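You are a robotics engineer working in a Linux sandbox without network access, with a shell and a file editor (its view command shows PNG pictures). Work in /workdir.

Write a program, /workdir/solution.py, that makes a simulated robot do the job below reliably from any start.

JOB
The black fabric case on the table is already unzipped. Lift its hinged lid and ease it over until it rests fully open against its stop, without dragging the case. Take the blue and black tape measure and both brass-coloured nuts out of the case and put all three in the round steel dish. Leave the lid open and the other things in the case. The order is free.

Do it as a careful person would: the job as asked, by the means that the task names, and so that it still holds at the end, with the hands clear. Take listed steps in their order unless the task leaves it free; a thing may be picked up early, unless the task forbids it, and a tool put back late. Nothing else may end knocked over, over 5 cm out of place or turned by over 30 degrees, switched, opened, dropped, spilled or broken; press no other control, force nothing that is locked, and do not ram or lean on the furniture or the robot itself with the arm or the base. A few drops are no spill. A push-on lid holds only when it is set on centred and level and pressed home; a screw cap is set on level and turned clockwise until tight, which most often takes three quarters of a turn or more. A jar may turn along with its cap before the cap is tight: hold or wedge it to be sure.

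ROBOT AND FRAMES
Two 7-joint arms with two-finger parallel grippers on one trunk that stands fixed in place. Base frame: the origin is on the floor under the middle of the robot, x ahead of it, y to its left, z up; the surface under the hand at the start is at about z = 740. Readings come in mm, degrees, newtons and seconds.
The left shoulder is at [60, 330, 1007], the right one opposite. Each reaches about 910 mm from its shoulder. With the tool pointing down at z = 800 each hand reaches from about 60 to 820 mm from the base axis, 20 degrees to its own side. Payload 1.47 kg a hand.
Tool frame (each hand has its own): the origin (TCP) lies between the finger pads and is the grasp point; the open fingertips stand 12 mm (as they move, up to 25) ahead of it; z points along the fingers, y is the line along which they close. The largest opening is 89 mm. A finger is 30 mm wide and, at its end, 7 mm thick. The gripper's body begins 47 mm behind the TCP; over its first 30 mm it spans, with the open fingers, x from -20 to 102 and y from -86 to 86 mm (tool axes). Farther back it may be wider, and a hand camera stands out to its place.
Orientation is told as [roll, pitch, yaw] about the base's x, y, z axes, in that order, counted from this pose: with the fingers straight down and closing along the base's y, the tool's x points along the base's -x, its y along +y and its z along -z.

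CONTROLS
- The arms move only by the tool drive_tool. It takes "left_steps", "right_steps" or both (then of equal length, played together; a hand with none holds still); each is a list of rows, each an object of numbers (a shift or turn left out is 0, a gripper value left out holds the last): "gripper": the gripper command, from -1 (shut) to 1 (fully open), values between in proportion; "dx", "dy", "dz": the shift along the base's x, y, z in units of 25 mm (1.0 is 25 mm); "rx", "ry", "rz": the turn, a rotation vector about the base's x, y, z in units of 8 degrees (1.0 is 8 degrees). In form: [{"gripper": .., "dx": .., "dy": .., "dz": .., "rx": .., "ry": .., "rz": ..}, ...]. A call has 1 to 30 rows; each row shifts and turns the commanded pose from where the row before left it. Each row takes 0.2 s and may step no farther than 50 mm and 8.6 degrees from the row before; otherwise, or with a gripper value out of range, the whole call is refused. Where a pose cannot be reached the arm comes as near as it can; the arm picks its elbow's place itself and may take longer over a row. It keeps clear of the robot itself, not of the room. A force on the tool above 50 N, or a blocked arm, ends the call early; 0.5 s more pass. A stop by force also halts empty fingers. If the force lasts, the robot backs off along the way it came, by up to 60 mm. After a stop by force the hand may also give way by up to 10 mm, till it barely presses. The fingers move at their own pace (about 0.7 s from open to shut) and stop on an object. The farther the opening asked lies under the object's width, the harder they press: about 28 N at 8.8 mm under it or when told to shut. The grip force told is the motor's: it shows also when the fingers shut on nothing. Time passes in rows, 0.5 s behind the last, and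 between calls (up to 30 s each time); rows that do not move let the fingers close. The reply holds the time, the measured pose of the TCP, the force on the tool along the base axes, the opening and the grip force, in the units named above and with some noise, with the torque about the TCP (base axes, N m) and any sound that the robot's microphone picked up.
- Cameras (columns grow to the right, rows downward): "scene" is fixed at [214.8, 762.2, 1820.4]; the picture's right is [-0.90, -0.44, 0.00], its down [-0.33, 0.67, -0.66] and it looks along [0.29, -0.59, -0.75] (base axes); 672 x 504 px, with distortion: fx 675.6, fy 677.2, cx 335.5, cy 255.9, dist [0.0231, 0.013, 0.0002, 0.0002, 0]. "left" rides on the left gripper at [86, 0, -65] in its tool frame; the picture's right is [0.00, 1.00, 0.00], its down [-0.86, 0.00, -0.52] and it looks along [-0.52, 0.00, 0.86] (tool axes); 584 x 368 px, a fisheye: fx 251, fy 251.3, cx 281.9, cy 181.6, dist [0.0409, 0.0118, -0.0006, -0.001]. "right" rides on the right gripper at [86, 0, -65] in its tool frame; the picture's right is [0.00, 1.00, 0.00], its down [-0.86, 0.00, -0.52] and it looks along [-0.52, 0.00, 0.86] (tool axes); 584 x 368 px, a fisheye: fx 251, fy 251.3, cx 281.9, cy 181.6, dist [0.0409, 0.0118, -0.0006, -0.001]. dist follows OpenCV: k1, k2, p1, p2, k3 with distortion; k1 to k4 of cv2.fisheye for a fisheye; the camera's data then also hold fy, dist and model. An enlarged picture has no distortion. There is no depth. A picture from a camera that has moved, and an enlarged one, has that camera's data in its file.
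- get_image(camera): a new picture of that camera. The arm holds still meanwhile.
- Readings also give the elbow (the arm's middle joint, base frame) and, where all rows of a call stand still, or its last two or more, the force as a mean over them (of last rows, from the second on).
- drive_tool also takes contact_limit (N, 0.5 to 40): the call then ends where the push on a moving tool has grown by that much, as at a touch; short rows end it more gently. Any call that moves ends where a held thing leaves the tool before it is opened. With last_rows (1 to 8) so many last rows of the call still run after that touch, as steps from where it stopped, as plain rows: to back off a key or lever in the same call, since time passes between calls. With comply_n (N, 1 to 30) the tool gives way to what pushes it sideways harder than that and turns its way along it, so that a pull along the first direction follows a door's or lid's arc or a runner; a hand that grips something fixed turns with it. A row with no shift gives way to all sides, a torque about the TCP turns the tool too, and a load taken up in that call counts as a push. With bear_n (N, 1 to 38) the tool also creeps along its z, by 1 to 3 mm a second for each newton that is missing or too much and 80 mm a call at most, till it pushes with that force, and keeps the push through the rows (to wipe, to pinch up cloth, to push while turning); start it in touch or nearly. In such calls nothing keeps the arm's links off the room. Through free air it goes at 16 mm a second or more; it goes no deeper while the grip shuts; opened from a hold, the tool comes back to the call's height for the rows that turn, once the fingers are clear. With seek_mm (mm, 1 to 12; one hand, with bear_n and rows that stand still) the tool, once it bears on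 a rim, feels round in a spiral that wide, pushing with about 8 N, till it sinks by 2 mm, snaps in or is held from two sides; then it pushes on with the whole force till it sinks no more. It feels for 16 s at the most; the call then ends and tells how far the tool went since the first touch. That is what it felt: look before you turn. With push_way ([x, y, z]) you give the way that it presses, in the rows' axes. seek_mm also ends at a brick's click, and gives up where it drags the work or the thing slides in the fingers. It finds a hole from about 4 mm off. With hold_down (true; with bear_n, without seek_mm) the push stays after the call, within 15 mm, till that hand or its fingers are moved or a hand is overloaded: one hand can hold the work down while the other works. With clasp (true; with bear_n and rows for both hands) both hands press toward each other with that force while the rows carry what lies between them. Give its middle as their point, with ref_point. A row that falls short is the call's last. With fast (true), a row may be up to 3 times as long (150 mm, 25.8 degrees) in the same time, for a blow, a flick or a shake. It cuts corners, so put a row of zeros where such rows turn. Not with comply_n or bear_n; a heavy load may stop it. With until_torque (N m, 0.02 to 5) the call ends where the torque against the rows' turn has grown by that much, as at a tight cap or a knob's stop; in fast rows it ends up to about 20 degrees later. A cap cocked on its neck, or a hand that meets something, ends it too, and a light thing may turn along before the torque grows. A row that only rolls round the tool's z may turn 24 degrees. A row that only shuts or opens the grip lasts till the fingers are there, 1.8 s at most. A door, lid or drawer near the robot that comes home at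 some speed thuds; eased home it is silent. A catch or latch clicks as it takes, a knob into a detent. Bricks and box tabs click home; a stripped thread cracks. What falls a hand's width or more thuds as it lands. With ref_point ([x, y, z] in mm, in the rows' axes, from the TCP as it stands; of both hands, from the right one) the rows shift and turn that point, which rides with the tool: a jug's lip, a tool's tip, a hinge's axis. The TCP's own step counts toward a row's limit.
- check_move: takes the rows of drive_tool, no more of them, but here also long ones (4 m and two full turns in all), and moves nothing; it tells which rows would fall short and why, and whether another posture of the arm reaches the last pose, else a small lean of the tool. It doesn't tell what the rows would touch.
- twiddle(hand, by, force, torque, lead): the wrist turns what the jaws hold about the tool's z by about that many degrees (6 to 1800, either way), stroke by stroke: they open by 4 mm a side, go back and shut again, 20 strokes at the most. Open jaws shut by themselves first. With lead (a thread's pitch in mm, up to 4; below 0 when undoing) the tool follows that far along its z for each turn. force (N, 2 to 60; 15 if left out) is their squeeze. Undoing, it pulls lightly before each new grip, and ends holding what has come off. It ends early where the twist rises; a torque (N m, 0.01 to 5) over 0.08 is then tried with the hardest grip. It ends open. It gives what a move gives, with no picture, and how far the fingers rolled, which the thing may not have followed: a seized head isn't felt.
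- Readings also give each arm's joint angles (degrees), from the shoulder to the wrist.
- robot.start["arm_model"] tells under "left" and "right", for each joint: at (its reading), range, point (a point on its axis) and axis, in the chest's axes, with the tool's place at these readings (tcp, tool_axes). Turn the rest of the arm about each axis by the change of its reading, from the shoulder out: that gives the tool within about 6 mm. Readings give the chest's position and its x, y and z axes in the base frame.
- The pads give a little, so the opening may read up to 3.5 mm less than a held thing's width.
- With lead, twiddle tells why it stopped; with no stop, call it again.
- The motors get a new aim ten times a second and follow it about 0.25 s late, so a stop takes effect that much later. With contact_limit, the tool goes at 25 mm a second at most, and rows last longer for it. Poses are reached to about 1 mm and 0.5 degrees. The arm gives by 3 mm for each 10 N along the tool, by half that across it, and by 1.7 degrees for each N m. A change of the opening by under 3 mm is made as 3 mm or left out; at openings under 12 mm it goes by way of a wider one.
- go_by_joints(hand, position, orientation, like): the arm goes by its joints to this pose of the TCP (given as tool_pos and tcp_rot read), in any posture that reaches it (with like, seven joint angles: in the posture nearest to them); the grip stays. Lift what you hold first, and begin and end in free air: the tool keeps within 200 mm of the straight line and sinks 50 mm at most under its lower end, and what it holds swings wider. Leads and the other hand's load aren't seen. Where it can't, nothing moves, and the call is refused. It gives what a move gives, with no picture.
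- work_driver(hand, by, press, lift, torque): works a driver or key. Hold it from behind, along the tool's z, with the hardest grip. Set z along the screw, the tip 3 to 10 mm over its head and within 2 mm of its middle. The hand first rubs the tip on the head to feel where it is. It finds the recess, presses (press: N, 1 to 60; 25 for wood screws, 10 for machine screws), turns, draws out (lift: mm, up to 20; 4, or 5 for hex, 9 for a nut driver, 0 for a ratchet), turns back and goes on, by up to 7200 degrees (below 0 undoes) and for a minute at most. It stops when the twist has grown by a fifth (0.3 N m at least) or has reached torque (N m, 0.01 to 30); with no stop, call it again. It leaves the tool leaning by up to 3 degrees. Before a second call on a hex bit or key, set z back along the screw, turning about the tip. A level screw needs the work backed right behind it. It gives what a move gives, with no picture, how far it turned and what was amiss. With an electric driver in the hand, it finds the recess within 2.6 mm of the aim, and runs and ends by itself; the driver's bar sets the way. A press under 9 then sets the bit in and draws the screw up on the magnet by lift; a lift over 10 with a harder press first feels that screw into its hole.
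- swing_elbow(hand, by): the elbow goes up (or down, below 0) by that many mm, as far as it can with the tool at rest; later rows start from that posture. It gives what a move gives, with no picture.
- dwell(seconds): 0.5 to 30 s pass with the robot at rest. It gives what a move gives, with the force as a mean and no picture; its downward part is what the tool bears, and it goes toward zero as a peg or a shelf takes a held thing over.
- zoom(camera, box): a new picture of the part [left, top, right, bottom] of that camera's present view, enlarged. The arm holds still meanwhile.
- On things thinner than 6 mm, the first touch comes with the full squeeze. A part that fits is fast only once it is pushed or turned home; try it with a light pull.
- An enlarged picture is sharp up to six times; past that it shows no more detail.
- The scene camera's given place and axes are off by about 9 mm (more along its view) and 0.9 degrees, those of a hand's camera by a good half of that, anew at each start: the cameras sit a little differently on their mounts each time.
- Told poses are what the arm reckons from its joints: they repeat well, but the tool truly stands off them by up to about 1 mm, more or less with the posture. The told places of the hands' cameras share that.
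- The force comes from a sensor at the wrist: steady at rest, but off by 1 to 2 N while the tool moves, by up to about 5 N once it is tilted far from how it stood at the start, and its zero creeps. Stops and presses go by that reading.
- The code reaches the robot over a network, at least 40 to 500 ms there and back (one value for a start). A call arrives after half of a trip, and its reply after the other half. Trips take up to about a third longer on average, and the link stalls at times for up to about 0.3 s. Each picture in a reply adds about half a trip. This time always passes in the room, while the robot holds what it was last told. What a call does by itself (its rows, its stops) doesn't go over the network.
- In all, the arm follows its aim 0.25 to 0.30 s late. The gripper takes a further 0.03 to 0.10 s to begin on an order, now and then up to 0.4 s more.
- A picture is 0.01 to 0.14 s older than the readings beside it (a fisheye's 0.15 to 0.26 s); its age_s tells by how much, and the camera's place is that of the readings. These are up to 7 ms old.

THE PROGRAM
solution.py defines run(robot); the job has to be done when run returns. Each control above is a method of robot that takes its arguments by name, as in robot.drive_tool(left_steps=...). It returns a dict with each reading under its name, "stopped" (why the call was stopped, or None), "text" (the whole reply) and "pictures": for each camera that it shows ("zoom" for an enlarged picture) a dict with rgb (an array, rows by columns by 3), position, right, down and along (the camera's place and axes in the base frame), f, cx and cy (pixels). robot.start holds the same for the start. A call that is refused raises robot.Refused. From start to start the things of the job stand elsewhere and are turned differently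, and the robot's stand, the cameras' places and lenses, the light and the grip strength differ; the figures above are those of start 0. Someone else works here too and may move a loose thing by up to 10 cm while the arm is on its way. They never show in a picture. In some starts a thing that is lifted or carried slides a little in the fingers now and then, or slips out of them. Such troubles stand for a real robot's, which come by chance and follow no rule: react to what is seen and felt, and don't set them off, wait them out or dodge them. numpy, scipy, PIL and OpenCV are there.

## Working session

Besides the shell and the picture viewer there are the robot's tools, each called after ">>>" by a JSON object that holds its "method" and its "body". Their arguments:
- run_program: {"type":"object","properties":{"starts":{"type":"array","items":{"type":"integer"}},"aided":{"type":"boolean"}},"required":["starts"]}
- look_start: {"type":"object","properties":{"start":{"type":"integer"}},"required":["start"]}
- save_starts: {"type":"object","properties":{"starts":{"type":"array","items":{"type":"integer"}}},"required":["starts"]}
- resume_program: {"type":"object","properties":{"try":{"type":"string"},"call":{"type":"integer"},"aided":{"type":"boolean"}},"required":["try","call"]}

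Start 0 reads:
t: 0.0
left_tool_pos: [322.2, 223.3, 1178.2]
left_tcp_rot: [0.0, 0.0, 0.0]
left_contact_force: [0.0, 0.0, 0.0]
left_torque: [0.0, 0.0, 0.0]
left_gripper_width: 88.9
left_finger_force: 0.0
left_joint angles: [79.1, -42.5, -29.9, 110.0, -20.7, 107.4, -130.3]
left_elbow: [55.0, 495.8, 1254.0]
right_tool_pos: [373.8, -115.8, 1102.8]
right_tcp_rot: [0.0, 0.0, 0.0]
right_contact_force: [0.0, 0.0, 0.0]
right_torque: [0.0, 0.0, 0.0]
right_gripper_width: 88.9
right_finger_force: 0.0
right_joint angles: [55.7, -19.7, -17.3, 113.4, -5.8, 85.5, -140.1]
right_elbow: [43.9, -380.9, 1300.1]
chest position: [-0.0, 0.1, 1006.9]
chest axes: [[1.0, -0.0002, 0.0], [0.0002, 1.0, 0.0], [0.0, 0.0, 1.0]]
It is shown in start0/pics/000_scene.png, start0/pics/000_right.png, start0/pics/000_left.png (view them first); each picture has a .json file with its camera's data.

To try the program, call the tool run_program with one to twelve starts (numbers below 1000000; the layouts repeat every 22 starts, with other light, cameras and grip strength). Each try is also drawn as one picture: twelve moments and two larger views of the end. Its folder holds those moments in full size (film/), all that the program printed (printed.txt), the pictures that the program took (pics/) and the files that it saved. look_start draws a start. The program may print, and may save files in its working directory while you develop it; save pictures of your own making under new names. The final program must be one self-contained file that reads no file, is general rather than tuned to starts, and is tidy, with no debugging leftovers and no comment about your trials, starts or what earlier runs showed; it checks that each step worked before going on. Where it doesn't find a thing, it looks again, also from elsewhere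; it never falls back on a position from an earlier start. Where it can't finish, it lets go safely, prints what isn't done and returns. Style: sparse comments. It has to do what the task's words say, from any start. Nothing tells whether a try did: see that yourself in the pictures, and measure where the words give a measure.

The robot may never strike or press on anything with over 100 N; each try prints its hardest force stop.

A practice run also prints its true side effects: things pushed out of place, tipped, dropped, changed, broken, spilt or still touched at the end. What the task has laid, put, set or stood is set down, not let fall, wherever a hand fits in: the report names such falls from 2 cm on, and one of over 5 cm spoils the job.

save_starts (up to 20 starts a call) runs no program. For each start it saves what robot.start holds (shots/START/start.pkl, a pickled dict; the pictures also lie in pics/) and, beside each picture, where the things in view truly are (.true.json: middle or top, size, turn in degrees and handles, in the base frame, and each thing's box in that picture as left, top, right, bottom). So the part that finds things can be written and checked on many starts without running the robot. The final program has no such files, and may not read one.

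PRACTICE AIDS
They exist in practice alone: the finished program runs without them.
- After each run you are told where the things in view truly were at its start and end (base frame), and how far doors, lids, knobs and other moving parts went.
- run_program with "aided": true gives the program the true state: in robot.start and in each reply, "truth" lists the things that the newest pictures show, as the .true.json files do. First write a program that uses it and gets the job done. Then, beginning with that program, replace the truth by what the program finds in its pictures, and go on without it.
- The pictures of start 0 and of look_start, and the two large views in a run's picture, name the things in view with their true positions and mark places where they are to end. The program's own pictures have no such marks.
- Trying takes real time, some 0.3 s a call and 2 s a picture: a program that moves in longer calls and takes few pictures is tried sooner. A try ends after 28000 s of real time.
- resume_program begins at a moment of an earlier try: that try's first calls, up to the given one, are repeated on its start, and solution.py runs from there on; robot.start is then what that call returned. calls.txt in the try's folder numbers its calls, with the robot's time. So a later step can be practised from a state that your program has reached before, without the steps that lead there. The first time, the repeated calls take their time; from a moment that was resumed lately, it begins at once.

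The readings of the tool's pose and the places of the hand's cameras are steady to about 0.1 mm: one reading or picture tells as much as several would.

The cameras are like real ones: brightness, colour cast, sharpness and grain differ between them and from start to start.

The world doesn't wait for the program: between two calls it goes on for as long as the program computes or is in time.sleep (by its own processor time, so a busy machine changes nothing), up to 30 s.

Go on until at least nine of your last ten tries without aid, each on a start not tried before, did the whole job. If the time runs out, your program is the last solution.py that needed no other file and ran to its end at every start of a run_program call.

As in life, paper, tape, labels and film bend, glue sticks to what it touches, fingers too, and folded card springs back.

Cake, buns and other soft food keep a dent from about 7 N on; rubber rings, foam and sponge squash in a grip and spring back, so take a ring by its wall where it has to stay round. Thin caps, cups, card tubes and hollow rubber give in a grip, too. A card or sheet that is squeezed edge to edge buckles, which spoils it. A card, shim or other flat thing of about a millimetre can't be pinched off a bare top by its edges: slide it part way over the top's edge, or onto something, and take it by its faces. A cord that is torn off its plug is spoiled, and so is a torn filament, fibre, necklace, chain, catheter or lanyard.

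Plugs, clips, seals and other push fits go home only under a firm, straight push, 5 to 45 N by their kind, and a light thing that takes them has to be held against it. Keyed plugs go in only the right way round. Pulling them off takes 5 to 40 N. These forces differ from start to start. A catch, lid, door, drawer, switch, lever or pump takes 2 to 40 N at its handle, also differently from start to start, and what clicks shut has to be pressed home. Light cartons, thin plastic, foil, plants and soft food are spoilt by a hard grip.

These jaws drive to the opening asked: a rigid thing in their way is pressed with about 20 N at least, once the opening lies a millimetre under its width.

```bash
cd /workdir; ls -laR . | head -50; cat start0/pics/*.json; nproc; free -g; python3 -c "import cv2, numpy, scipy; print(cv2.__version__, numpy.__version__, scipy.__version__)"; pip list 2>/dev/null
```

```text
.:
total 16
drwxr-xr-x  4 agent agent 4096 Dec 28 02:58 .
drwxr-xr-x 22 root  root  4096 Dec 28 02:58 ..
drwxr-xr-x  2 agent agent 4096 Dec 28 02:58 pics
drwxr-xr-x  3 agent agent 4096 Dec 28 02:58 start0

./pics:
total 8
drwxr-xr-x 2 agent agent 4096 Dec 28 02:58 .
drwxr-xr-x 4 agent agent 4096 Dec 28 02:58 ..

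./start0:
total 12
drwxr-xr-x 3 agent agent 4096 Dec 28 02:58 .
drwxr-xr-x 4 agent agent 4096 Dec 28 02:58 ..
drwxr-xr-x 2 agent agent 4096 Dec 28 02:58 pics

./start0/pics:
total 1156
drwxr-xr-x 2 agent agent   4096 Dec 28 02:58 .
drwxr-xr-x 3 agent agent   4096 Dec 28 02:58 ..
-rw-r--r-- 1 agent agent    270 Jan  1  1970 000_left.json
-rw-r--r-- 1 agent agent 293318 Jan  1  1970 000_left.png
-rw-r--r-- 1 agent agent    272 Jan  1  1970 000_right.json
-rw-r--r-- 1 agent agent 312270 Jan  1  1970 000_right.png
-rw-r--r-- 1 agent agent    273 Jan  1  1970 000_scene.json
-rw-r--r-- 1 agent agent 551087 Jan  1  1970 000_scene.png
{"position": [236.2, 222.6, 1242.0], "right": [0.0014, 1.0, 0.0003], "down": [0.8555, -0.0013, 0.5179], "along": [0.5179, -0.0004, -0.8555], "f": 251.0, "cx": 281.9, "cy": 181.6, "fy": 251.3, "dist": [0.0409, 0.0118, -0.0006, -0.001], "model": "fisheye", "age_s": 0.186}{"position": [288.5, -116.5, 1168.1], "right": [0.0014, 1.0, -0.0001], "down": [0.8552, -0.0012, 0.5182], "along": [0.5182, -0.0008, -0.8552], "f": 251.0, "cx": 281.9, "cy": 181.6, "fy": 251.3, "dist": [0.0409, 0.0118, -0.0006, -0.001], "model": "fisheye", "age_s": 0.188}{"position": [214.8, 762.2, 1820.4], "right": [-0.8979, -0.4403, 0.0], "down": [-0.3303, 0.6736, -0.6612], "along": [0.2911, -0.5937, -0.7502], "f": 675.6, "cx": 335.5, "cy": 255.9, "fy": 677.2, "dist": [0.0231, 0.013, 0.0002, 0.0002, 0], "model": "radial", "age_s": 0.091}2
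               total        used        free      shared  buff/cache   available
Mem:               3           0           3           0           0           3
Swap:              0           0           0
4.12.0 2.3.5 1.16.1
```

View /workdir/start0/pics/000_scene.png

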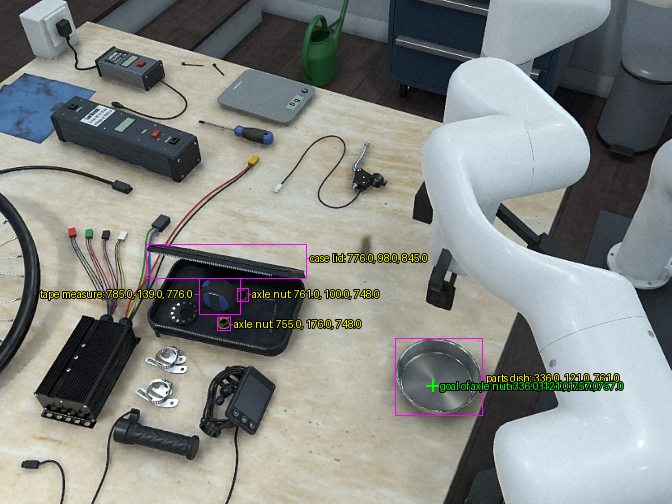

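View /workdir/start0/pics/000_right.png

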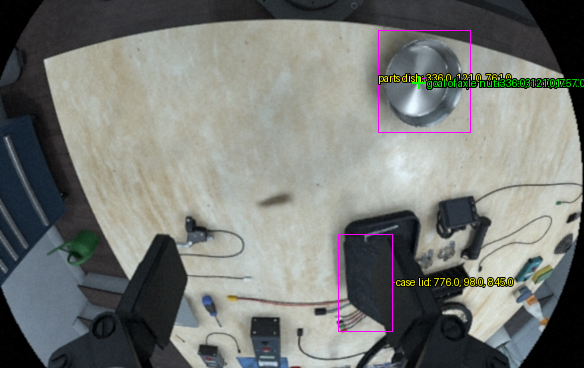

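View /workdir/start0/pics/000_left.png

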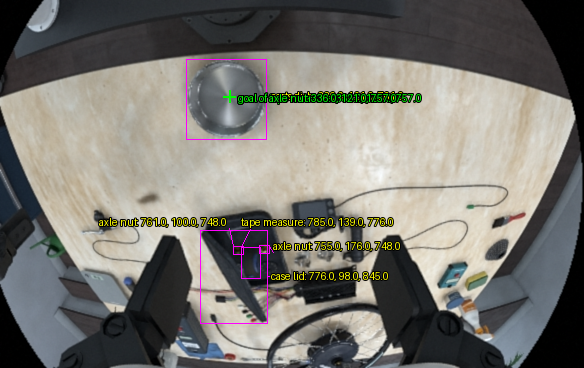

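>>> {"method": "save_starts", "body": {"starts": [0,1,2,3,4,5,6,7,8,9,10,11,12,13,14,15,16,17,18,19]}}

```text
shots/0: start.pkl, pics/000_scene.true.json, pics/000_right.true.json, pics/000_left.true.json
shots/1: start.pkl, pics/000_scene.true.json, pics/000_right.true.json, pics/000_left.true.json
shots/2: start.pkl, pics/000_scene.true.json, pics/000_right.true.json, pics/000_left.true.json
shots/3: start.pkl, pics/000_scene.true.json, pics/000_right.true.json, pics/000_left.true.json
shots/4: start.pkl, pics/000_scene.true.json, pics/000_right.true.json, pics/000_left.true.json
shots/5: start.pkl, pics/000_scene.true.json, pics/000_right.true.json, pics/000_left.true.json
shots/6: start.pkl, pics/000_scene.true.json, pics/000_right.true.json, pics/000_left.true.json
shots/7: start.pkl, pics/000_scene.true.json, pics/000_right.true.json, pics/000_left.true.json
shots/8: start.pkl, pics/000_scene.true.json, pics/000_right.true.json, pics/000_left.true.json
shots/9: start.pkl, pics/000_scene.true.json, pics/000_right.true.json, pics/000_left.true.json
shots/10: start.pkl, pics/000_scene.true.json, pics/000_right.true.json, pics/000_left.true.json
shots/11: start.pkl, pics/000_scene.true.json, pics/000_right.true.json, pics/000_left.true.json
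shots/12: start.pkl, pics/000_scene.true.json, pics/000_right.true.json, pics/000_left.true.json
shots/13: start.pkl, pics/000_scene.true.json, pics/000_right.true.json, pics/000_left.true.json
shots/14: start.pkl, pics/000_scene.true.json, pics/000_right.true.json, pics/000_left.true.json
shots/15: start.pkl, pics/000_scene.true.json, pics/000_right.true.json, pics/000_left.true.json
shots/16: start.pkl, pics/000_scene.true.json, pics/000_right.true.json, pics/000_left.true.json
shots/17: start.pkl, pics/000_scene.true.json, pics/000_right.true.json, pics/000_left.true.json
shots/18: start.pkl, pics/000_scene.true.json, pics/000_right.true.json, pics/000_left.true.json
shots/19: start.pkl, pics/000_scene.true.json, pics/000_right.true.json, pics/000_left.true.json
```

```bash
cd /workdir; ls -R shots/0; cat shots/0/pics/000_scene.true.json; echo; python3 -c "
import pickle
d=pickle.load(open('shots/0/start.pkl','rb'))
for k,v in d.items():
    if k=='pictures':
        for c,p in v.items(): print(c,{a:(b.shape if a=='rgb' else b) for a,b in p.items()})
    else: print(k,repr(v))
"
```

```text
shots/0:
pics
start.pkl

shots/0/pics:
000_left.json
000_left.png
000_left.true.json
000_right.json
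000_right.png
000_right.true.json
000_scene.json
000_scene.png
000_scene.true.json
{"time_s": 0.0, "things": [{"name": "case lid", "centre": [776.0, 98.0, 845.0], "handles": [[764.0, 155.0, 911.0]], "moves": "turns", "axis": [0.98, 0.21, 0.0], "pivot": [787.0, 49.0, 769.0], "now": 49.6, "shut_open": [0.0, 170.0], "box": [146, 244, 306, 278]}, {"name": "tape measure", "centre": [785.0, 139.0, 776.0], "size": [72.0, 32.0, 67.0], "yaw": 10.0, "tilt": 1, "foot_top_z": [743.0, 810.0], "box": [199, 278, 240, 314]}, {"name": "parts dish", "centre": [336.0, 121.0, 761.0], "size": [150.0, 146.0, 42.0], "yaw": -86.0, "tilt": 0, "foot_top_z": [740.0, 782.0], "box": [395, 338, 482, 415]}, {"name": "axle nut", "centre": [755.0, 176.0, 748.0], "size": [22.0, 19.0, 11.0], "yaw": -90.0, "tilt": 0, "foot_top_z": [743.0, 754.0], "box": [217, 317, 230, 330]}, {"name": "axle nut", "centre": [761.0, 100.0, 748.0], "size": [22.0, 19.0, 11.0], "yaw": -70.0, "tilt": 0, "foot_top_z": [743.0, 754.0], "box": [237, 288, 248, 301]}]}
stopped None
text 't: 0.0\nleft_tool_pos: [322.2, 223.3, 1178.2]\nleft_tcp_rot: [0.0, 0.0, 0.0]\nleft_contact_force: [0.0, 0.0, 0.0]\nleft_torque: [0.0, 0.0, 0.0]\nleft_gripper_width: 88.9\nleft_finger_force: 0.0\nleft_joint angles: [79.1, -42.5, -29.9, 110.0, -20.7, 107.4, -130.3]\nleft_elbow: [55.0, 495.8, 1254.0]\nright_tool_pos: [373.8, -115.8, 1102.8]\nright_tcp_rot: [0.0, 0.0, 0.0]\nright_contact_force: [0.0, 0.0, 0.0]\nright_torque: [0.0, 0.0, 0.0]\nright_gripper_width: 88.9\nright_finger_force: 0.0\nright_joint angles: [55.7, -19.7, -17.3, 113.4, -5.8, 85.5, -140.1]\nright_elbow: [43.9, -380.9, 1300.1]\nchest position: [-0.0, 0.1, 1006.9]\nchest axes: [[1.0, -0.0002, 0.0], [0.0002, 1.0, 0.0], [0.0, 0.0, 1.0]]'
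t 0.0
left_tool_pos [322.2, 223.3, 1178.2]
left_tcp_rot [0.0, 0.0, 0.0]
left_contact_force [0.0, 0.0, 0.0]
left_torque [0.0, 0.0, 0.0]
left_gripper_width 88.9
left_finger_force 0.0
left_joint angles [79.1, -42.5, -29.9, 110.0, -20.7, 107.4, -130.3]
left_elbow [55.0, 495.8, 1254.0]
right_tool_pos [373.8, -115.8, 1102.8]
right_tcp_rot [0.0, 0.0, 0.0]
right_contact_force [0.0, 0.0, 0.0]
right_torque [0.0, 0.0, 0.0]
right_gripper_width 88.9
right_finger_force 0.0
right_joint angles [55.7, -19.7, -17.3, 113.4, -5.8, 85.5, -140.1]
right_elbow [43.9, -380.9, 1300.1]
chest position [-0.0, 0.1, 1006.9]
chest axes [[1.0, -0.0002, 0.0], [0.0002, 1.0, 0.0], [0.0, 0.0, 1.0]]
scene {'position': array([ 214.8,  762.2, 1820.4]), 'right': array([-0.8979, -0.4403,  0.    ]), 'down': array([-0.3303,  0.6736, -0.6612]), 'along': array([ 0.2911, -0.5937, -0.7502]), 'f': 675.6, 'cx': 335.5, 'cy': 255.9, 'fy': 677.2, 'dist': array([0.0231, 0.013 , 0.0002, 0.0002, 0.    ]), 'model': 'radial', 'age_s': 0.091, 'rgb': (504, 672, 3)}
right {'position': array([ 288.5, -116.5, 1168.1]), 'right': array([ 1.4e-03,  1.0e+00, -1.0e-04]), 'down': array([ 0.8552, -0.0012,  0.5182]), 'along': array([ 5.182e-01, -8.000e-04, -8.552e-01]), 'f': 251.0, 'cx': 281.9, 'cy': 181.6, 'fy': 251.3, 'dist': array([ 0.0409,  0.0118, -0.0006, -0.001 ]), 'model': 'fisheye', 'age_s': 0.188, 'rgb': (368, 584, 3)}
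left {'position': array([ 236.2,  222.6, 1242. ]), 'right': array([1.4e-03, 1.0e+00, 3.0e-04]), 'down': array([ 0.8555, -0.0013,  0.5179]), 'along': array([ 5.179e-01, -4.000e-04, -8.555e-01]), 'f': 251.0, 'cx': 281.9, 'cy': 181.6, 'fy': 251.3, 'dist': array([ 0.0409,  0.0118, -0.0006, -0.001 ]), 'model': 'fisheye', 'age_s': 0.186, 'rgb': (368, 584, 3)}
arm_model {'left': {'at': [79.13, -42.48, -29.94, 109.99, -20.66, 107.36, -130.31], 'range': [[-175.0, 175.0], [-116.0, 118.0], [-175.0, 175.0], [-3.0, 181.0], [-175.0, 175.0], [-95.0, 178.0], [-175.0, 175.0]], 'point': [[60.0, 330.0, 0.0], [60.0, 330.0, 0.0], [22.7, 524.3, 216.1], [54.7, 496.3, 246.8], [273.1, 281.1, 418.0], [273.1, 281.1, 418.0], [322.2, 223.2, 321.0]], 'axis': [[0.0, 0.0, -1.0], [0.982, 0.1887, 0.0], [0.1274, -0.6632, -0.7375], [0.7815, 0.525, -0.3371], [-0.6175, 0.7281, -0.2978], [0.7627, 0.6468, -0.0002], [0.0005, -0.0003, 1.0]], 'slides': [False, False, False, False, False, False, False], 'tcp': [322.1, 223.2, 171.2], 'tool_axes': [[-1.0, 0.0003, 0.0005], [0.0002, 1.0, 0.0003], [-0.0005, 0.0003, -1.0]]}, 'right': {'at': [55.74, -19.67, -17.25, 113.39, -5.75, 85.47, -140.09], 'range': [[-175.0, 175.0], [-116.0, 118.0], [-175.0, 175.0], [-3.0, 181.0], [-175.0, 175.0], [-95.0, 178.0], [-175.0, 175.0]], 'point': [[60.0, -330.0, 0.0], [60.0, -330.0, 0.0], [4.5, -411.5, 275.9], [43.9, -381.3, 292.8], [315.5, -164.4, 342.7], [315.5, -164.4, 342.7], [373.9, -115.6, 245.7]], 'axis': [[0.0, 0.0, 1.0], [-0.8264, 0.563, 0.0], [-0.1895, -0.2782, 0.9416], [-0.632, 0.7685, 0.0998], [0.7649, 0.6393, -0.0787], [-0.6413, 0.7673, -0.0001], [0.0002, 0.0001, -1.0]], 'slides': [False, False, False, False, False, False, False], 'tcp': [373.9, -115.6, 95.9], 'tool_axes': [[-1.0, 0.0003, -0.0002], [0.0003, 1.0, 0.0001], [0.0002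, 0.0001, -1.0]]}}
```

>>> {"method": "save_starts", "body": {"starts": [20,21,22,23,24,25,26,27,28,29,30,31,32,33,34,35,36,37,38,39]}}

```text
shots/20: start.pkl, pics/000_scene.true.json, pics/000_right.true.json, pics/000_left.true.json
shots/21: start.pkl, pics/000_scene.true.json, pics/000_right.true.json, pics/000_left.true.json
shots/22: start.pkl, pics/000_scene.true.json, pics/000_right.true.json, pics/000_left.true.json
shots/23: start.pkl, pics/000_scene.true.json, pics/000_right.true.json, pics/000_left.true.json
shots/24: start.pkl, pics/000_scene.true.json, pics/000_right.true.json, pics/000_left.true.json
shots/25: start.pkl, pics/000_scene.true.json, pics/000_right.true.json, pics/000_left.true.json
shots/26: start.pkl, pics/000_scene.true.json, pics/000_right.true.json, pics/000_left.true.json
shots/27: start.pkl, pics/000_scene.true.json, pics/000_right.true.json, pics/000_left.true.json
shots/28: start.pkl, pics/000_scene.true.json, pics/000_right.true.json, pics/000_left.true.json
shots/29: start.pkl, pics/000_scene.true.json, pics/000_right.true.json, pics/000_left.true.json
shots/30: start.pkl, pics/000_scene.true.json, pics/000_right.true.json, pics/000_left.true.json
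shots/31: start.pkl, pics/000_scene.true.json, pics/000_right.true.json, pics/000_left.true.json
shots/32: start.pkl, pics/000_scene.true.json, pics/000_right.true.json, pics/000_left.true.json
shots/33: start.pkl, pics/000_scene.true.json, pics/000_right.true.json, pics/000_left.true.json
shots/34: start.pkl, pics/000_scene.true.json, pics/000_right.true.json, pics/000_left.true.json
shots/35: start.pkl, pics/000_scene.true.json, pics/000_right.true.json, pics/000_left.true.json
shots/36: start.pkl, pics/000_scene.true.json, pics/000_right.true.json, pics/000_left.true.json
shots/37: start.pkl, pics/000_scene.true.json, pics/000_right.true.json, pics/000_left.true.json
shots/38: start.pkl, pics/000_scene.true.json, pics/000_right.true.json, pics/000_left.true.json
shots/39: start.pkl, pics/000_scene.true.json, pics/000_right.true.json, pics/000_left.true.json
```

```bash
cd /workdir; mkdir -p dev; cat > dev/tab.py <<'E'
import json,pickle,glob,numpy as np
for s in range(40):
    th={}
    for c in ('scene','left','right'):
        for t in json.load(open(f'shots/{s}/pics/000_{c}.true.json'))['things']:
            th[(t['name'],tuple(t['centre']))]=t
    d=pickle.load(open(f'shots/{s}/start.pkl','rb'))
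    print(s,'L',d['left_tool_pos'],d['left_tcp_rot'],'R',d['right_tool_pos'],'cam',d['pictures']['scene']['position'],d['pictures']['scene']['f'], d['chest position'])
    for k,t in sorted(th.items()):
        if 'lid' in k[0]: print('   ',k[0],t['centre'],'h',t['handles'],'ax',t['axis'],'piv',t['pivot'],t['now'],t['shut_open'])
        else: print('   ',k[0],t['centre'],t['size'],t['yaw'],t['tilt'],t['foot_top_z'])
E
python3 dev/tab.py
```

```text
0 L [322.2, 223.3, 1178.2] [0.0, 0.0, 0.0] R [373.8, -115.8, 1102.8] cam [ 214.8  762.2 1820.4] 675.6 [-0.0, 0.1, 1006.9]
    axle nut [755.0, 176.0, 748.0] [22.0, 19.0, 11.0] -90.0 0 [743.0, 754.0]
    axle nut [761.0, 100.0, 748.0] [22.0, 19.0, 11.0] -70.0 0 [743.0, 754.0]
    case lid [776.0, 98.0, 845.0] h [[764.0, 155.0, 911.0]] ax [0.98, 0.21, 0.0] piv [787.0, 49.0, 769.0] 49.6 [0.0, 170.0]
    parts dish [336.0, 121.0, 761.0] [150.0, 146.0, 42.0] -86.0 0 [740.0, 782.0]
    tape measure [785.0, 139.0, 776.0] [72.0, 32.0, 67.0] 10.0 1 [743.0, 810.0]
1 L [358.7, 156.2, 1157.8] [0.0, 0.0, -0.1] R [362.1, -149.0, 1162.3] cam [ 549.1  649.9 1378.2] 595.0 [0.1, 0.0, 1006.9]
    axle nut [755.0, 176.0, 748.0] [22.0, 19.0, 11.0] -90.0 0 [743.0, 754.0]
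    axle nut [761.0, 100.0, 748.0] [22.0, 19.0, 11.0] -70.0 0 [743.0, 754.0]
    case lid [776.0, 98.0, 845.0] h [[764.0, 155.0, 911.0]] ax [0.98, 0.21, 0.0] piv [787.0, 49.0, 769.0] 49.6 [0.0, 170.0]
    parts dish [473.0, -108.0, 761.0] [150.0, 146.0, 42.0] 40.0 0 [740.0, 782.0]
    tape measure [785.0, 139.0, 776.0] [72.0, 32.0, 67.0] 10.0 1 [743.0, 810.0]
2 L [342.0, 192.0, 1135.7] [0.0, 0.0, 0.0] R [378.3, -101.6, 1166.2] cam [ 513.1  952.9 1608.9] 675.6 [0.1, 0.2, 1007.0]
    axle nut [755.0, 176.0, 748.0] [22.0, 19.0, 11.0] -90.0 0 [743.0, 754.0]
    axle nut [761.0, 100.0, 748.0] [22.0, 19.0, 11.0] -70.0 0 [743.0, 754.0]
    case lid [776.0, 98.0, 845.0] h [[764.0, 155.0, 911.0]] ax [0.98, 0.21, 0.0] piv [787.0, 49.0, 769.0] 49.6 [0.0, 170.0]
    parts dish [463.0, -33.0, 761.0] [150.0, 146.0, 42.0] -92.0 0 [740.0, 782.0]
    tape measure [785.0, 139.0, 776.0] [72.0, 32.0, 67.0] 10.0 1 [743.0, 810.0]
3 L [347.8, 179.7, 1173.6] [0.0, 0.0, 0.0] R [377.0, -106.5, 1080.6] cam [ 415.7  602.5 1574.3] 537.9 [-0.1, 0.1, 1007.0]
    axle nut [755.0, 176.0, 748.0] [22.0, 19.0, 11.0] -90.0 0 [743.0, 754.0]
    axle nut [761.0, 100.0, 748.0] [22.0, 19.0, 11.0] -70.0 0 [743.0, 754.0]
    case lid [776.0, 98.0, 845.0] h [[764.0, 155.0, 911.0]] ax [0.98, 0.21, 0.0] piv [787.0, 49.0, 769.0] 49.6 [0.0, 170.0]
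    parts dish [377.0, 166.0, 761.0] [150.0, 146.0, 42.0] -115.0 0 [740.0, 782.0]
    tape measure [785.0, 139.0, 776.0] [72.0, 32.0, 67.0] 10.0 1 [743.0, 810.0]
4 L [361.3, 151.2, 1172.7] [0.0, 0.0, 0.0] R [372.3, -121.9, 1141.9] cam [ 518.   923.  1613.9] 675.6 [0.1, 0.0, 1007.0]
    axle nut [705.0, 176.0, 748.0] [22.0, 19.0, 11.0] -90.0 0 [743.0, 754.0]
    axle nut [711.0, 100.0, 748.0] [22.0, 19.0, 11.0] -70.0 0 [743.0, 754.0]
    case lid [726.0, 98.0, 845.0] h [[714.0, 155.0, 911.0]] ax [0.98, 0.21, 0.0] piv [737.0, 49.0, 769.0] 49.6 [0.0, 170.0]
    parts dish [384.0, -97.0, 761.0] [150.0, 146.0, 42.0] -23.0 0 [740.0, 782.0]
    tape measure [735.0, 139.0, 776.0] [72.0, 32.0, 67.0] 10.0 1 [743.0, 810.0]
5 L [394.8, 241.3, 1102.1] [0.1, -0.1, 0.0] R [371.6, -123.3, 1157.5] cam [ 514.2  800.4 1794.7] 675.6 [0.1, 0.1, 1007.0]
    axle nut [705.0, 176.0, 748.0] [22.0, 19.0, 11.0] -90.0 0 [743.0, 754.0]
    axle nut [711.0, 100.0, 748.0] [22.0, 19.0, 11.0] -70.0 0 [743.0, 754.0]
    case lid [726.0, 98.0, 845.0] h [[714.0, 155.0, 911.0]] ax [0.98, 0.21, 0.0] piv [737.0, 49.0, 769.0] 49.6 [0.0, 170.0]Traceback (most recent call last):
  File "/workdir/dev/tab.py", line 11, in <module>
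    else: print('   ',k[0],t['centre'],t['size'],t['yaw'],t['tilt'],t['foot_top_z'])
                                       ~^^^^^^^^
KeyError: 'size'
```

```bash
cd /workdir; cat > dev/mont.py <<'E'
import pickle,numpy as np,cv2,sys
def mont(ims,cols):
    h,w=ims[0].shape[:2]
    rows=(len(ims)+cols-1)//cols
    M=np.zeros((rows*h,cols*w,3),np.uint8)
    for i,im in enumerate(ims): M[i//cols*h:i//cols*h+h,i%cols*w:i%cols*w+w]=im
    return M
if __name__=='__main__':
  for k in range(4):
    ims=[]
    for s in range(k*6,k*6+6):
        d=pickle.load(open(f'shots/{s}/start.pkl','rb'))
        im=d['pictures']['scene']['rgb'][:,:,::-1].copy()
        cv2.putText(im,str(s),(5,25),0,1,(0,255,255),2)
        ims.append(im)
    cv2.imwrite(f'dev/m{k}.png',mont(ims,3))
E
python3 dev/mont.py
```

```text
(no output)
```

```bash
cd /workdir; cat > dev/tab.py <<'E'
import json,pickle,glob,numpy as np
for s in range(23):
    th={}
    for c in ('scene','left','right'):
        for t in json.load(open(f'shots/{s}/pics/000_{c}.true.json'))['things']:
            th[(t['name'],tuple(t.get('centre',t.get('top',[0]))))]=t
    d=pickle.load(open(f'shots/{s}/start.pkl','rb'))
    print(s,'L',d['left_tool_pos'],'R',d['right_tool_pos'],'cam',d['pictures']['scene']['position'],d['pictures']['scene']['f'])
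    for k,t in sorted(th.items()):
        if 'lid' in k[0]: print('   ',k[0],t['centre'],'h',t['handles'],'ax',t['axis'],'piv',t['pivot'],t['now'])
        elif 'size' in t: print('   ',k[0],t['centre'],t['yaw'],t['foot_top_z'][0])
        else: print('   ',t)
E
python3 dev/tab.py | tail -n +31
```

```text
5 L [394.8, 241.3, 1102.1] R [371.6, -123.3, 1157.5] cam [ 514.2  800.4 1794.7] 675.6
    axle nut [705.0, 176.0, 748.0] -90.0 743.0
    axle nut [711.0, 100.0, 748.0] -70.0 743.0
    case lid [726.0, 98.0, 845.0] h [[714.0, 155.0, 911.0]] ax [0.98, 0.21, 0.0] piv [737.0, 49.0, 769.0] 49.6
    {'name': 'display lead', 'centre': [573.0, 439.0, 752.0], 'corners': [[621.0, 268.0, 780.0], [558.0, 940.0, 742.0], [523.0, 942.0, 742.0], [571.0, 267.0, 749.0]], 'top_z': 786.0, 'box': [434, 158, 578, 213]}
    handlebar display [583.0, 319.0, 767.0] -90.0 739.0
    kit hex key [640.0, 121.0, 745.0] -70.0 743.0
    {'name': 'minus key', 'centre': [540.0, 342.0, 757.0], 'handles': [[539.0, 342.0, 759.0]], 'moves': 'slides', 'axis': [0.72, 0.1, -0.69], 'now': -0.0, 'shut_open': [0.0, 2.0]}
    parts dish [445.0, 78.0, 761.0] 175.0 740.0
    {'name': 'plus key', 'centre': [566.0, 346.0, 785.0], 'handles': [[565.0, 346.0, 786.0]], 'moves': 'slides', 'axis': [0.72, 0.1, -0.69], 'now': -0.0, 'shut_open': [0.0, 2.0]}
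    {'name': 'power key', 'centre': [553.0, 344.0, 771.0], 'handles': [[552.0, 344.0, 772.0]], 'moves': 'slides', 'axis': [0.72, 0.1, -0.69], 'now': -0.0, 'shut_open': [0.0, 2.0]}
    tape measure [735.0, 139.0, 776.0] 10.0 743.0
6 L [344.6, 185.3, 1119.1] R [355.5, -164.5, 1094.9] cam [ 522.8  519.  1564. ] 675.6
    axle nut [705.0, 176.0, 748.0] -90.0 743.0
    axle nut [711.0, 100.0, 748.0] -70.0 743.0
    case lid [726.0, 98.0, 845.0] h [[714.0, 155.0, 911.0]] ax [0.98, 0.21, 0.0] piv [737.0, 49.0, 769.0] 49.6
    handlebar display [583.0, 319.0, 767.0] -90.0 739.0
    parts dish [367.0, -63.0, 761.0] 29.0 740.0
    {'name': 'plus key', 'centre': [566.0, 346.0, 785.0], 'handles': [[565.0, 346.0, 786.0]], 'moves': 'slides', 'axis': [0.72, 0.1, -0.69], 'now': -0.0, 'shut_open': [0.0, 2.0], 'box': [495, 204, 500, 210]}
    tape measure [735.0, 139.0, 776.0] 10.0 743.0
7 L [344.6, 186.3, 1138.1] R [378.9, -99.0, 1178.5] cam [ 498.5 1281.6 1294.1] 675.6
    axle nut [755.0, 176.0, 748.0] -90.0 743.0
    axle nut [761.0, 101.0, 748.0] -70.0 743.0
    case lid [776.0, 99.0, 845.0] h [[764.0, 155.0, 911.0]] ax [0.98, 0.21, 0.0] piv [787.0, 49.0, 769.0] 49.6
    parts dish [411.0, 292.0, 761.0] -121.0 740.0
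    tape measure [785.0, 140.0, 776.0] 10.0 743.0
8 L [383.3, 259.2, 1099.2] R [368.6, -132.7, 1148.4] cam [ 372.7  781.2 1821.9] 675.6
    axle nut [755.0, 176.0, 748.0] -90.0 743.0
    axle nut [761.0, 100.0, 748.0] -70.0 743.0
    case lid [776.0, 98.0, 845.0] h [[764.0, 155.0, 911.0]] ax [0.98, 0.21, 0.0] piv [787.0, 49.0, 769.0] 49.6
    handlebar display [633.0, 319.0, 767.0] -90.0 739.0
    {'name': 'minus key', 'centre': [590.0, 342.0, 757.0], 'handles': [[589.0, 342.0, 759.0]], 'moves': 'slides', 'axis': [0.72, 0.1, -0.69], 'now': -0.0, 'shut_open': [0.0, 2.0]}
    parts dish [509.0, 107.0, 761.0] 96.0 740.0
    {'name': 'plus key', 'centre': [616.0, 346.0, 785.0], 'handles': [[615.0, 346.0, 786.0]], 'moves': 'slides', 'axis': [0.72, 0.1, -0.69], 'now': -0.0, 'shut_open': [0.0, 2.0]}
    {'name': 'power key', 'centre': [603.0, 344.0, 771.0], 'handles': [[602.0, 344.0, 772.0]], 'moves': 'slides', 'axis': [0.72, 0.1, -0.69], 'now': -0.0, 'shut_open': [0.0, 2.0]}
    tape measure [785.0, 139.0, 776.0] 10.0 743.0
9 L [349.4, 177.4, 1155.6] R [374.7, -115.3, 1161.3] cam [ 310.8  660.2 1372.8] 524.4
    axle nut [755.0, 176.0, 748.0] -90.0 743.0
    axle nut [761.0, 100.0, 748.0] -70.0 743.0
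    case lid [776.0, 98.0, 845.0] h [[764.0, 155.0, 911.0]] ax [0.98, 0.21, 0.0] piv [787.0, 49.0, 769.0] 49.6
    parts dish [430.0, 116.0, 761.0] 18.0 740.0
    tape measure [785.0, 139.0, 776.0] 10.0 743.0
10 L [345.1, 185.5, 1162.0] R [383.5, -78.5, 1096.4] cam [ 181.9  915.1 1655. ] 675.6
    axle nut [705.0, 176.0, 748.0] -90.0 743.0
    axle nut [711.0, 101.0, 748.0] -70.0 743.0
    case lid [726.0, 99.0, 845.0] h [[714.0, 155.0, 911.0]] ax [0.98, 0.21, 0.0] piv [737.0, 49.0, 769.0] 49.6
    parts dish [282.0, 58.0, 761.0] 103.0 740.0
    tape measure [735.0, 140.0, 776.0] 10.0 743.0
11 L [382.7, 259.4, 1098.8] R [384.0, -76.2, 1165.3] cam [ 346.3  687.5 1517.4] 507.6
    axle nut [705.0, 176.0, 748.0] -90.0 743.0
    axle nut [711.0, 100.0, 748.0] -70.0 743.0
    case lid [726.0, 98.0, 845.0] h [[714.0, 155.0, 911.0]] ax [0.98, 0.21, 0.0] piv [737.0, 49.0, 769.0] 49.6
    {'name': 'display lead', 'centre': [573.0, 439.0, 752.0], 'corners': [[621.0, 268.0, 780.0], [558.0, 940.0, 742.0], [523.0, 942.0, 742.0], [571.0, 267.0, 749.0]], 'top_z': 786.0, 'box': [421, 145, 576, 205]}
    handlebar display [583.0, 319.0, 767.0] -90.0 739.0
    {'name': 'minus key', 'centre': [540.0, 342.0, 757.0], 'handles': [[539.0, 342.0, 759.0]], 'moves': 'slides', 'axis': [0.72, 0.1, -0.69], 'now': -0.0, 'shut_open': [0.0, 2.0]}
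    parts dish [348.0, 226.0, 761.0] 73.0 740.0
    {'name': 'plus key', 'centre': [566.0, 346.0, 785.0], 'handles': [[565.0, 346.0, 786.0]], 'moves': 'slides', 'axis': [0.72, 0.1, -0.69], 'now': -0.0, 'shut_open': [0.0, 2.0]}
    {'name': 'power key', 'centre': [553.0, 344.0, 771.0], 'handles': [[552.0, 344.0, 772.0]], 'moves': 'slides', 'axis': [0.72, 0.1, -0.69], 'now': -0.0, 'shut_open': [0.0, 2.0]}
    tape measure [735.0, 139.0, 776.0] 10.0 743.0
12 L [402.6, 228.2, 1106.9] R [374.3, -115.7, 1086.4] cam [ 576.9  616.8 1526.9] 675.6
    axle nut [755.0, 176.0, 748.0] -90.0 743.0
    axle nut [761.0, 100.0, 748.0] -70.0 743.0
    case lid [776.0, 98.0, 845.0] h [[764.0, 155.0, 911.0]] ax [0.98, 0.21, 0.0] piv [787.0, 49.0, 769.0] 49.6
    handlebar display [633.0, 319.0, 767.0] -90.0 739.0
    parts dish [366.0, 28.0, 761.0] -18.0 740.0
    tape measure [785.0, 139.0, 776.0] 10.0 743.0
13 L [342.7, 190.4, 1141.0] R [379.7, -94.3, 1134.3] cam [ 659.9  588.7 1507.1] 611.5
    axle nut [755.0, 176.0, 748.0] -90.0 743.0
    axle nut [761.0, 100.0, 748.0] -70.0 743.0
    case lid [776.0, 98.0, 845.0] h [[764.0, 155.0, 911.0]] ax [0.98, 0.21, 0.0] piv [787.0, 49.0, 769.0] 49.6
    parts dish [412.0, -7.0, 761.0] 14.0 740.0
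    tape measure [785.0, 139.0, 776.0] 10.0 743.0
14 L [356.6, 161.4, 1122.9] R [382.2, -85.8, 1115.6] cam [ 220.6  645.  1349.3] 521.8
    axle nut [755.0, 176.0, 748.0] -90.0 743.0
    axle nut [761.0, 100.0, 748.0] -70.0 743.0
    case lid [776.0, 98.0, 845.0] h [[764.0, 155.0, 911.0]] ax [0.98, 0.21, 0.0] piv [787.0, 49.0, 769.0] 49.6
    parts dish [397.0, 80.0, 761.0] 47.0 740.0
    tape measure [785.0, 139.0, 776.0] 10.0 743.0
15 L [344.9, 185.5, 1154.2] R [380.8, -91.8, 1081.8] cam [ 378.   519.9 1598. ] 540.3
    axle nut [705.0, 176.0, 748.0] -90.0 743.0
    axle nut [711.0, 101.0, 748.0] -70.0 743.0
    case lid [726.0, 99.0, 845.0] h [[714.0, 155.0, 911.0]] ax [0.98, 0.21, 0.0] piv [737.0, 49.0, 769.0] 49.6
    parts dish [375.0, 130.0, 761.0] 46.0 740.0
    tape measure [735.0, 140.0, 776.0] 10.0 743.0
16 L [348.5, 178.4, 1135.0] R [370.7, -125.6, 1097.1] cam [ 319.6  625.9 1365.5] 540.2
    axle nut [755.0, 176.0, 748.0] -90.0 743.0
    axle nut [761.0, 100.0, 748.0] -70.0 743.0
    case lid [776.0, 98.0, 845.0] h [[764.0, 155.0, 911.0]] ax [0.98, 0.21, 0.0] piv [787.0, 49.0, 769.0] 49.6
    parts dish [516.0, 115.0, 761.0] 3.0 740.0
    tape measure [785.0, 139.0, 776.0] 10.0 743.0
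17 L [339.3, 195.8, 1121.9] R [365.4, -140.7, 1148.5] cam [ 650.4  489.2 1578.9] 564.0
    axle nut [755.0, 176.0, 748.0] -90.0 743.0
    axle nut [761.0, 100.0, 748.0] -70.0 743.0
    case lid [776.0, 98.0, 845.0] h [[764.0, 155.0, 911.0]] ax [0.98, 0.21, 0.0] piv [787.0, 49.0, 769.0] 49.6
    parts dish [411.0, 24.0, 761.0] 103.0 740.0
    tape measure [785.0, 139.0, 776.0] 10.0 743.0
18 L [359.0, 156.3, 1171.9] R [366.0, -139.7, 1174.1] cam [ 300.5  561.9 1549.2] 675.6
    axle nut [705.0, 176.0, 748.0] -90.0 743.0
    axle nut [711.0, 100.0, 748.0] -70.0 743.0
    case lid [726.0, 98.0, 845.0] h [[714.0, 155.0, 911.0]] ax [0.98, 0.21, 0.0] piv [737.0, 49.0, 769.0] 49.6
    parts dish [269.0, -75.0, 761.0] 74.0 740.0
    tape measure [735.0, 139.0, 776.0] 10.0 743.0
19 L [406.4, 223.2, 1117.3] R [377.2, -105.5, 1150.0] cam [ 412.4  956.3 1670.9] 675.6
    axle nut [755.0, 176.0, 748.0] -90.0 743.0
    axle nut [761.0, 101.0, 748.0] -70.0 743.0
    case lid [776.0, 99.0, 845.0] h [[764.0, 155.0, 911.0]] ax [0.98, 0.21, 0.0] piv [787.0, 49.0, 769.0] 49.6
    handlebar display [633.0, 319.0, 767.0] -90.0 739.0
    {'name': 'minus key', 'centre': [590.0, 343.0, 757.0], 'handles': [[589.0, 342.0, 759.0]], 'moves': 'slides', 'axis': [0.72, 0.1, -0.69], 'now': -0.0, 'shut_open': [0.0, 2.0]}
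    parts dish [352.0, 20.0, 761.0] 72.0 740.0
    {'name': 'plus key', 'centre': [616.0, 346.0, 785.0], 'handles': [[615.0, 346.0, 786.0]], 'moves': 'slides', 'axis': [0.72, 0.1, -0.69], 'now': -0.0, 'shut_open': [0.0, 2.0]}
    {'name': 'power key', 'centre': [603.0, 344.0, 771.0], 'handles': [[602.0, 344.0, 772.0]], 'moves': 'slides', 'axis': [0.72, 0.1, -0.69], 'now': -0.0, 'shut_open': [0.0, 2.0]}
    tape measure [785.0, 140.0, 776.0] 10.0 743.0
20 L [364.2, 145.2, 1110.1] R [356.6, -161.8, 1109.1] cam [ 334.4  972.  1623.7] 675.6
    axle nut [705.0, 126.0, 748.0] -90.0 743.0
    axle nut [711.0, 50.0, 748.0] -70.0 743.0
    case lid [726.0, 48.0, 845.0] h [[714.0, 105.0, 911.0]] ax [0.98, 0.21, 0.0] piv [737.0, -1.0, 769.0] 49.6
    handlebar display [583.0, 269.0, 767.0] -90.0 739.0
    {'name': 'minus key', 'centre': [540.0, 292.0, 757.0], 'handles': [[539.0, 292.0, 759.0]], 'moves': 'slides', 'axis': [0.72, 0.1, -0.69], 'now': -0.0, 'shut_open': [0.0, 2.0]}
    parts dish [282.0, 72.0, 761.0] 45.0 740.0
    {'name': 'plus key', 'centre': [566.0, 296.0, 785.0], 'handles': [[565.0, 296.0, 786.0]], 'moves': 'slides', 'axis': [0.72, 0.1, -0.69], 'now': -0.0, 'shut_open': [0.0, 2.0]}
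    {'name': 'power key', 'centre': [553.0, 294.0, 771.0], 'handles': [[552.0, 294.0, 772.0]], 'moves': 'slides', 'axis': [0.72, 0.1, -0.69], 'now': -0.0, 'shut_open': [0.0, 2.0]}
    tape measure [735.0, 89.0, 776.0] 10.0 743.0
21 L [341.6, 191.3, 1113.4] R [379.1, -99.7, 1108.5] cam [ 549.4  449.6 1711.1] 552.1
    axle nut [755.0, 176.0, 748.0] -90.0 743.0
    axle nut [761.0, 100.0, 748.0] -70.0 743.0
    case lid [776.0, 98.0, 845.0] h [[764.0, 155.0, 911.0]] ax [0.98, 0.21, 0.0] piv [787.0, 49.0, 769.0] 49.6
    parts dish [449.0, 283.0, 761.0] -97.0 740.0
    tape measure [785.0, 139.0, 776.0] 10.0 743.0
22 L [352.9, 170.3, 1131.2] R [380.3, -93.3, 1137.6] cam [ 421.8  735.1 1370.5] 596.5
    axle nut [755.0, 176.0, 748.0] -90.0 743.0
    axle nut [761.0, 100.0, 748.0] -70.0 743.0
    case lid [776.0, 98.0, 845.0] h [[764.0, 155.0, 911.0]] ax [0.98, 0.21, 0.0] piv [787.0, 49.0, 769.0] 49.6
    parts dish [336.0, 121.0, 761.0] -86.0 740.0
    tape measure [785.0, 139.0, 776.0] 10.0 743.0
```

View /workdir/dev/m0.png

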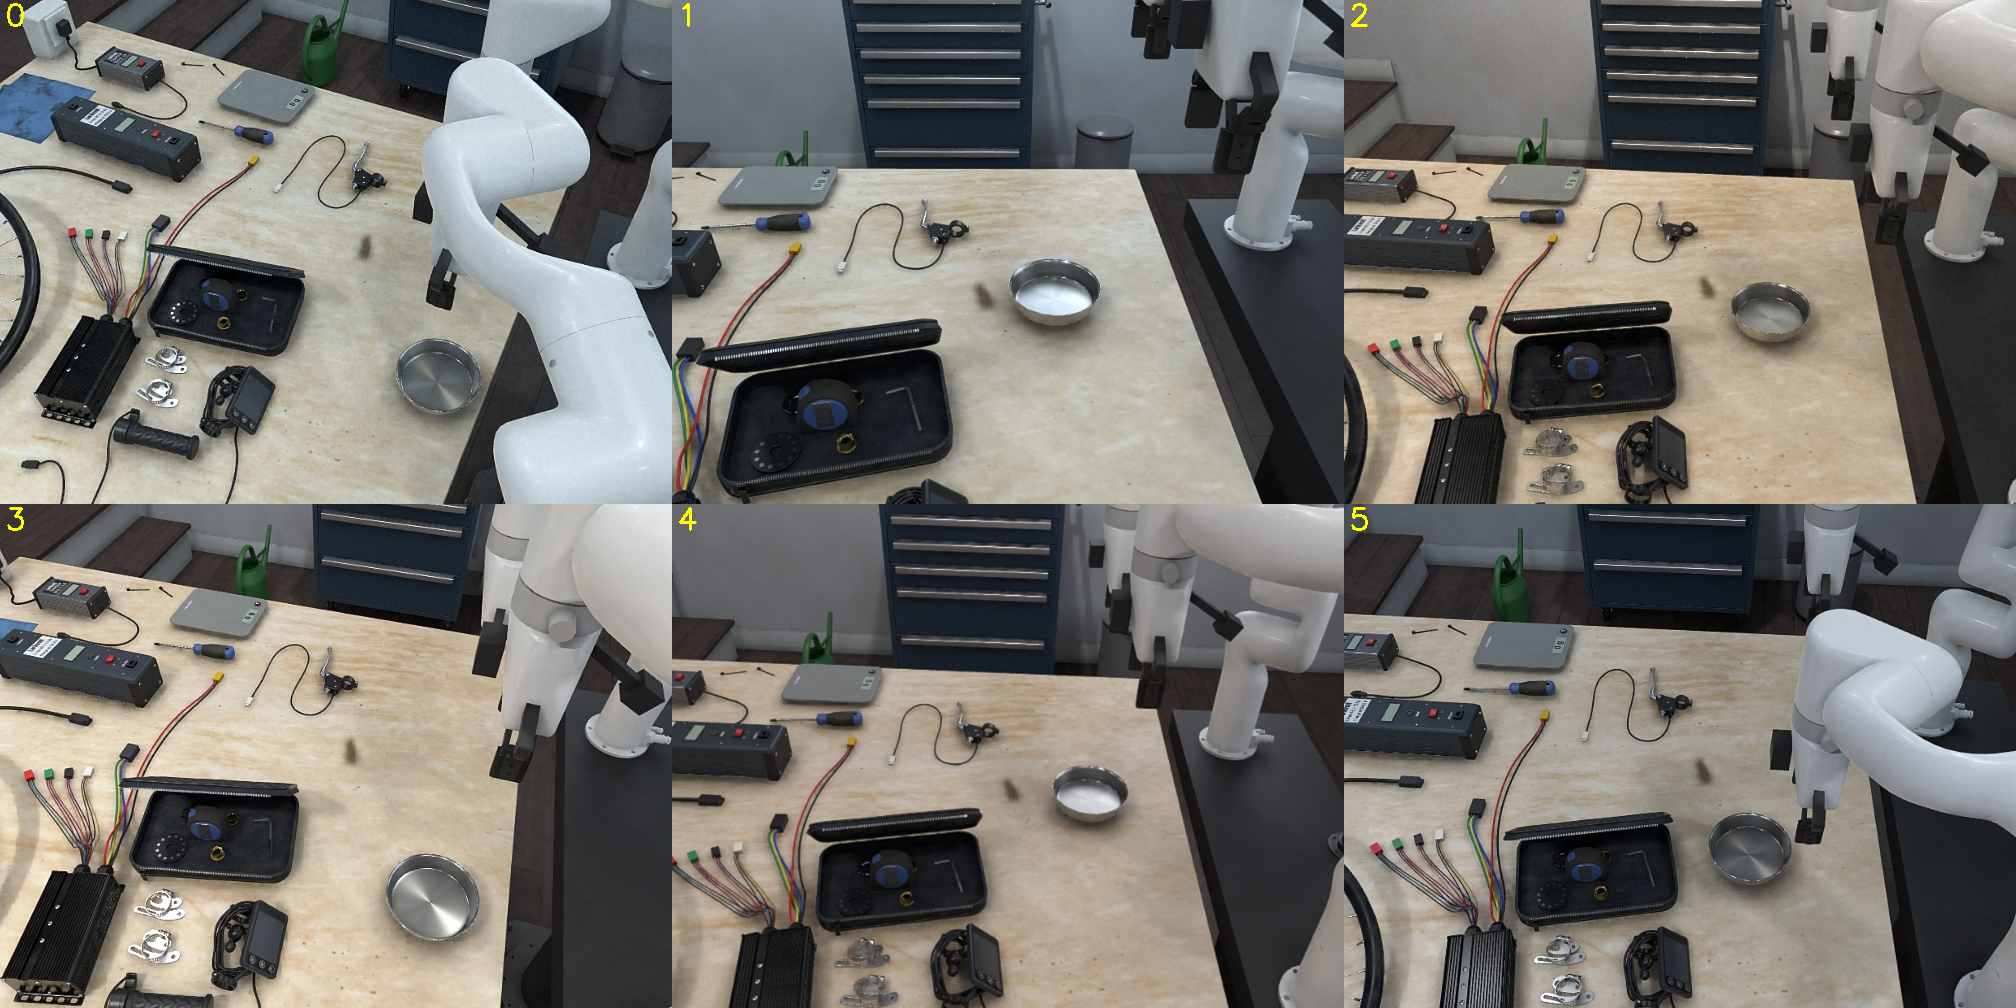

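```bash
cd /workdir; cat > dev/m2.py <<'E'
import pickle,numpy as np,cv2,sys
sys.path.insert(0,'dev')
from mont import mont
ims=[]
for s in range(6,22):
    d=pickle.load(open(f'shots/{s}/start.pkl','rb'))
    im=cv2.resize(d['pictures']['scene']['rgb'][:,:,::-1],None,fx=.72,fy=.72,interpolation=cv2.INTER_AREA)
    cv2.putText(im,str(s),(5,25),0,1,(0,255,255),2)
    ims.append(im)
cv2.imwrite(f'dev/m1.png',mont(ims,4))
ims=[]
for s in range(1,7):
  for c in ('left','right'):
    d=pickle.load(open(f'shots/{s}/start.pkl','rb'))
    im=d['pictures'][c]['rgb'][:,:,::-1].copy()
    cv2.putText(im,str(s)+c,(5,25),0,1,(0,255,255),2)
    ims.append(im)
cv2.imwrite(f'dev/m2.png',mont(ims,3))
d=pickle.load(open(f'shots/1/start.pkl','rb'))
im=d['pictures']['scene']['rgb'][290:504,0:300,::-1]
im=(255*(im/255.)**0.6).astype(np.uint8)
cv2.imwrite('dev/c1.png',cv2.resize(im,None,fx=4,fy=4,interpolation=cv2.INTER_CUBIC))
E
python3 dev/m2.py
```

```text
(no output)
```

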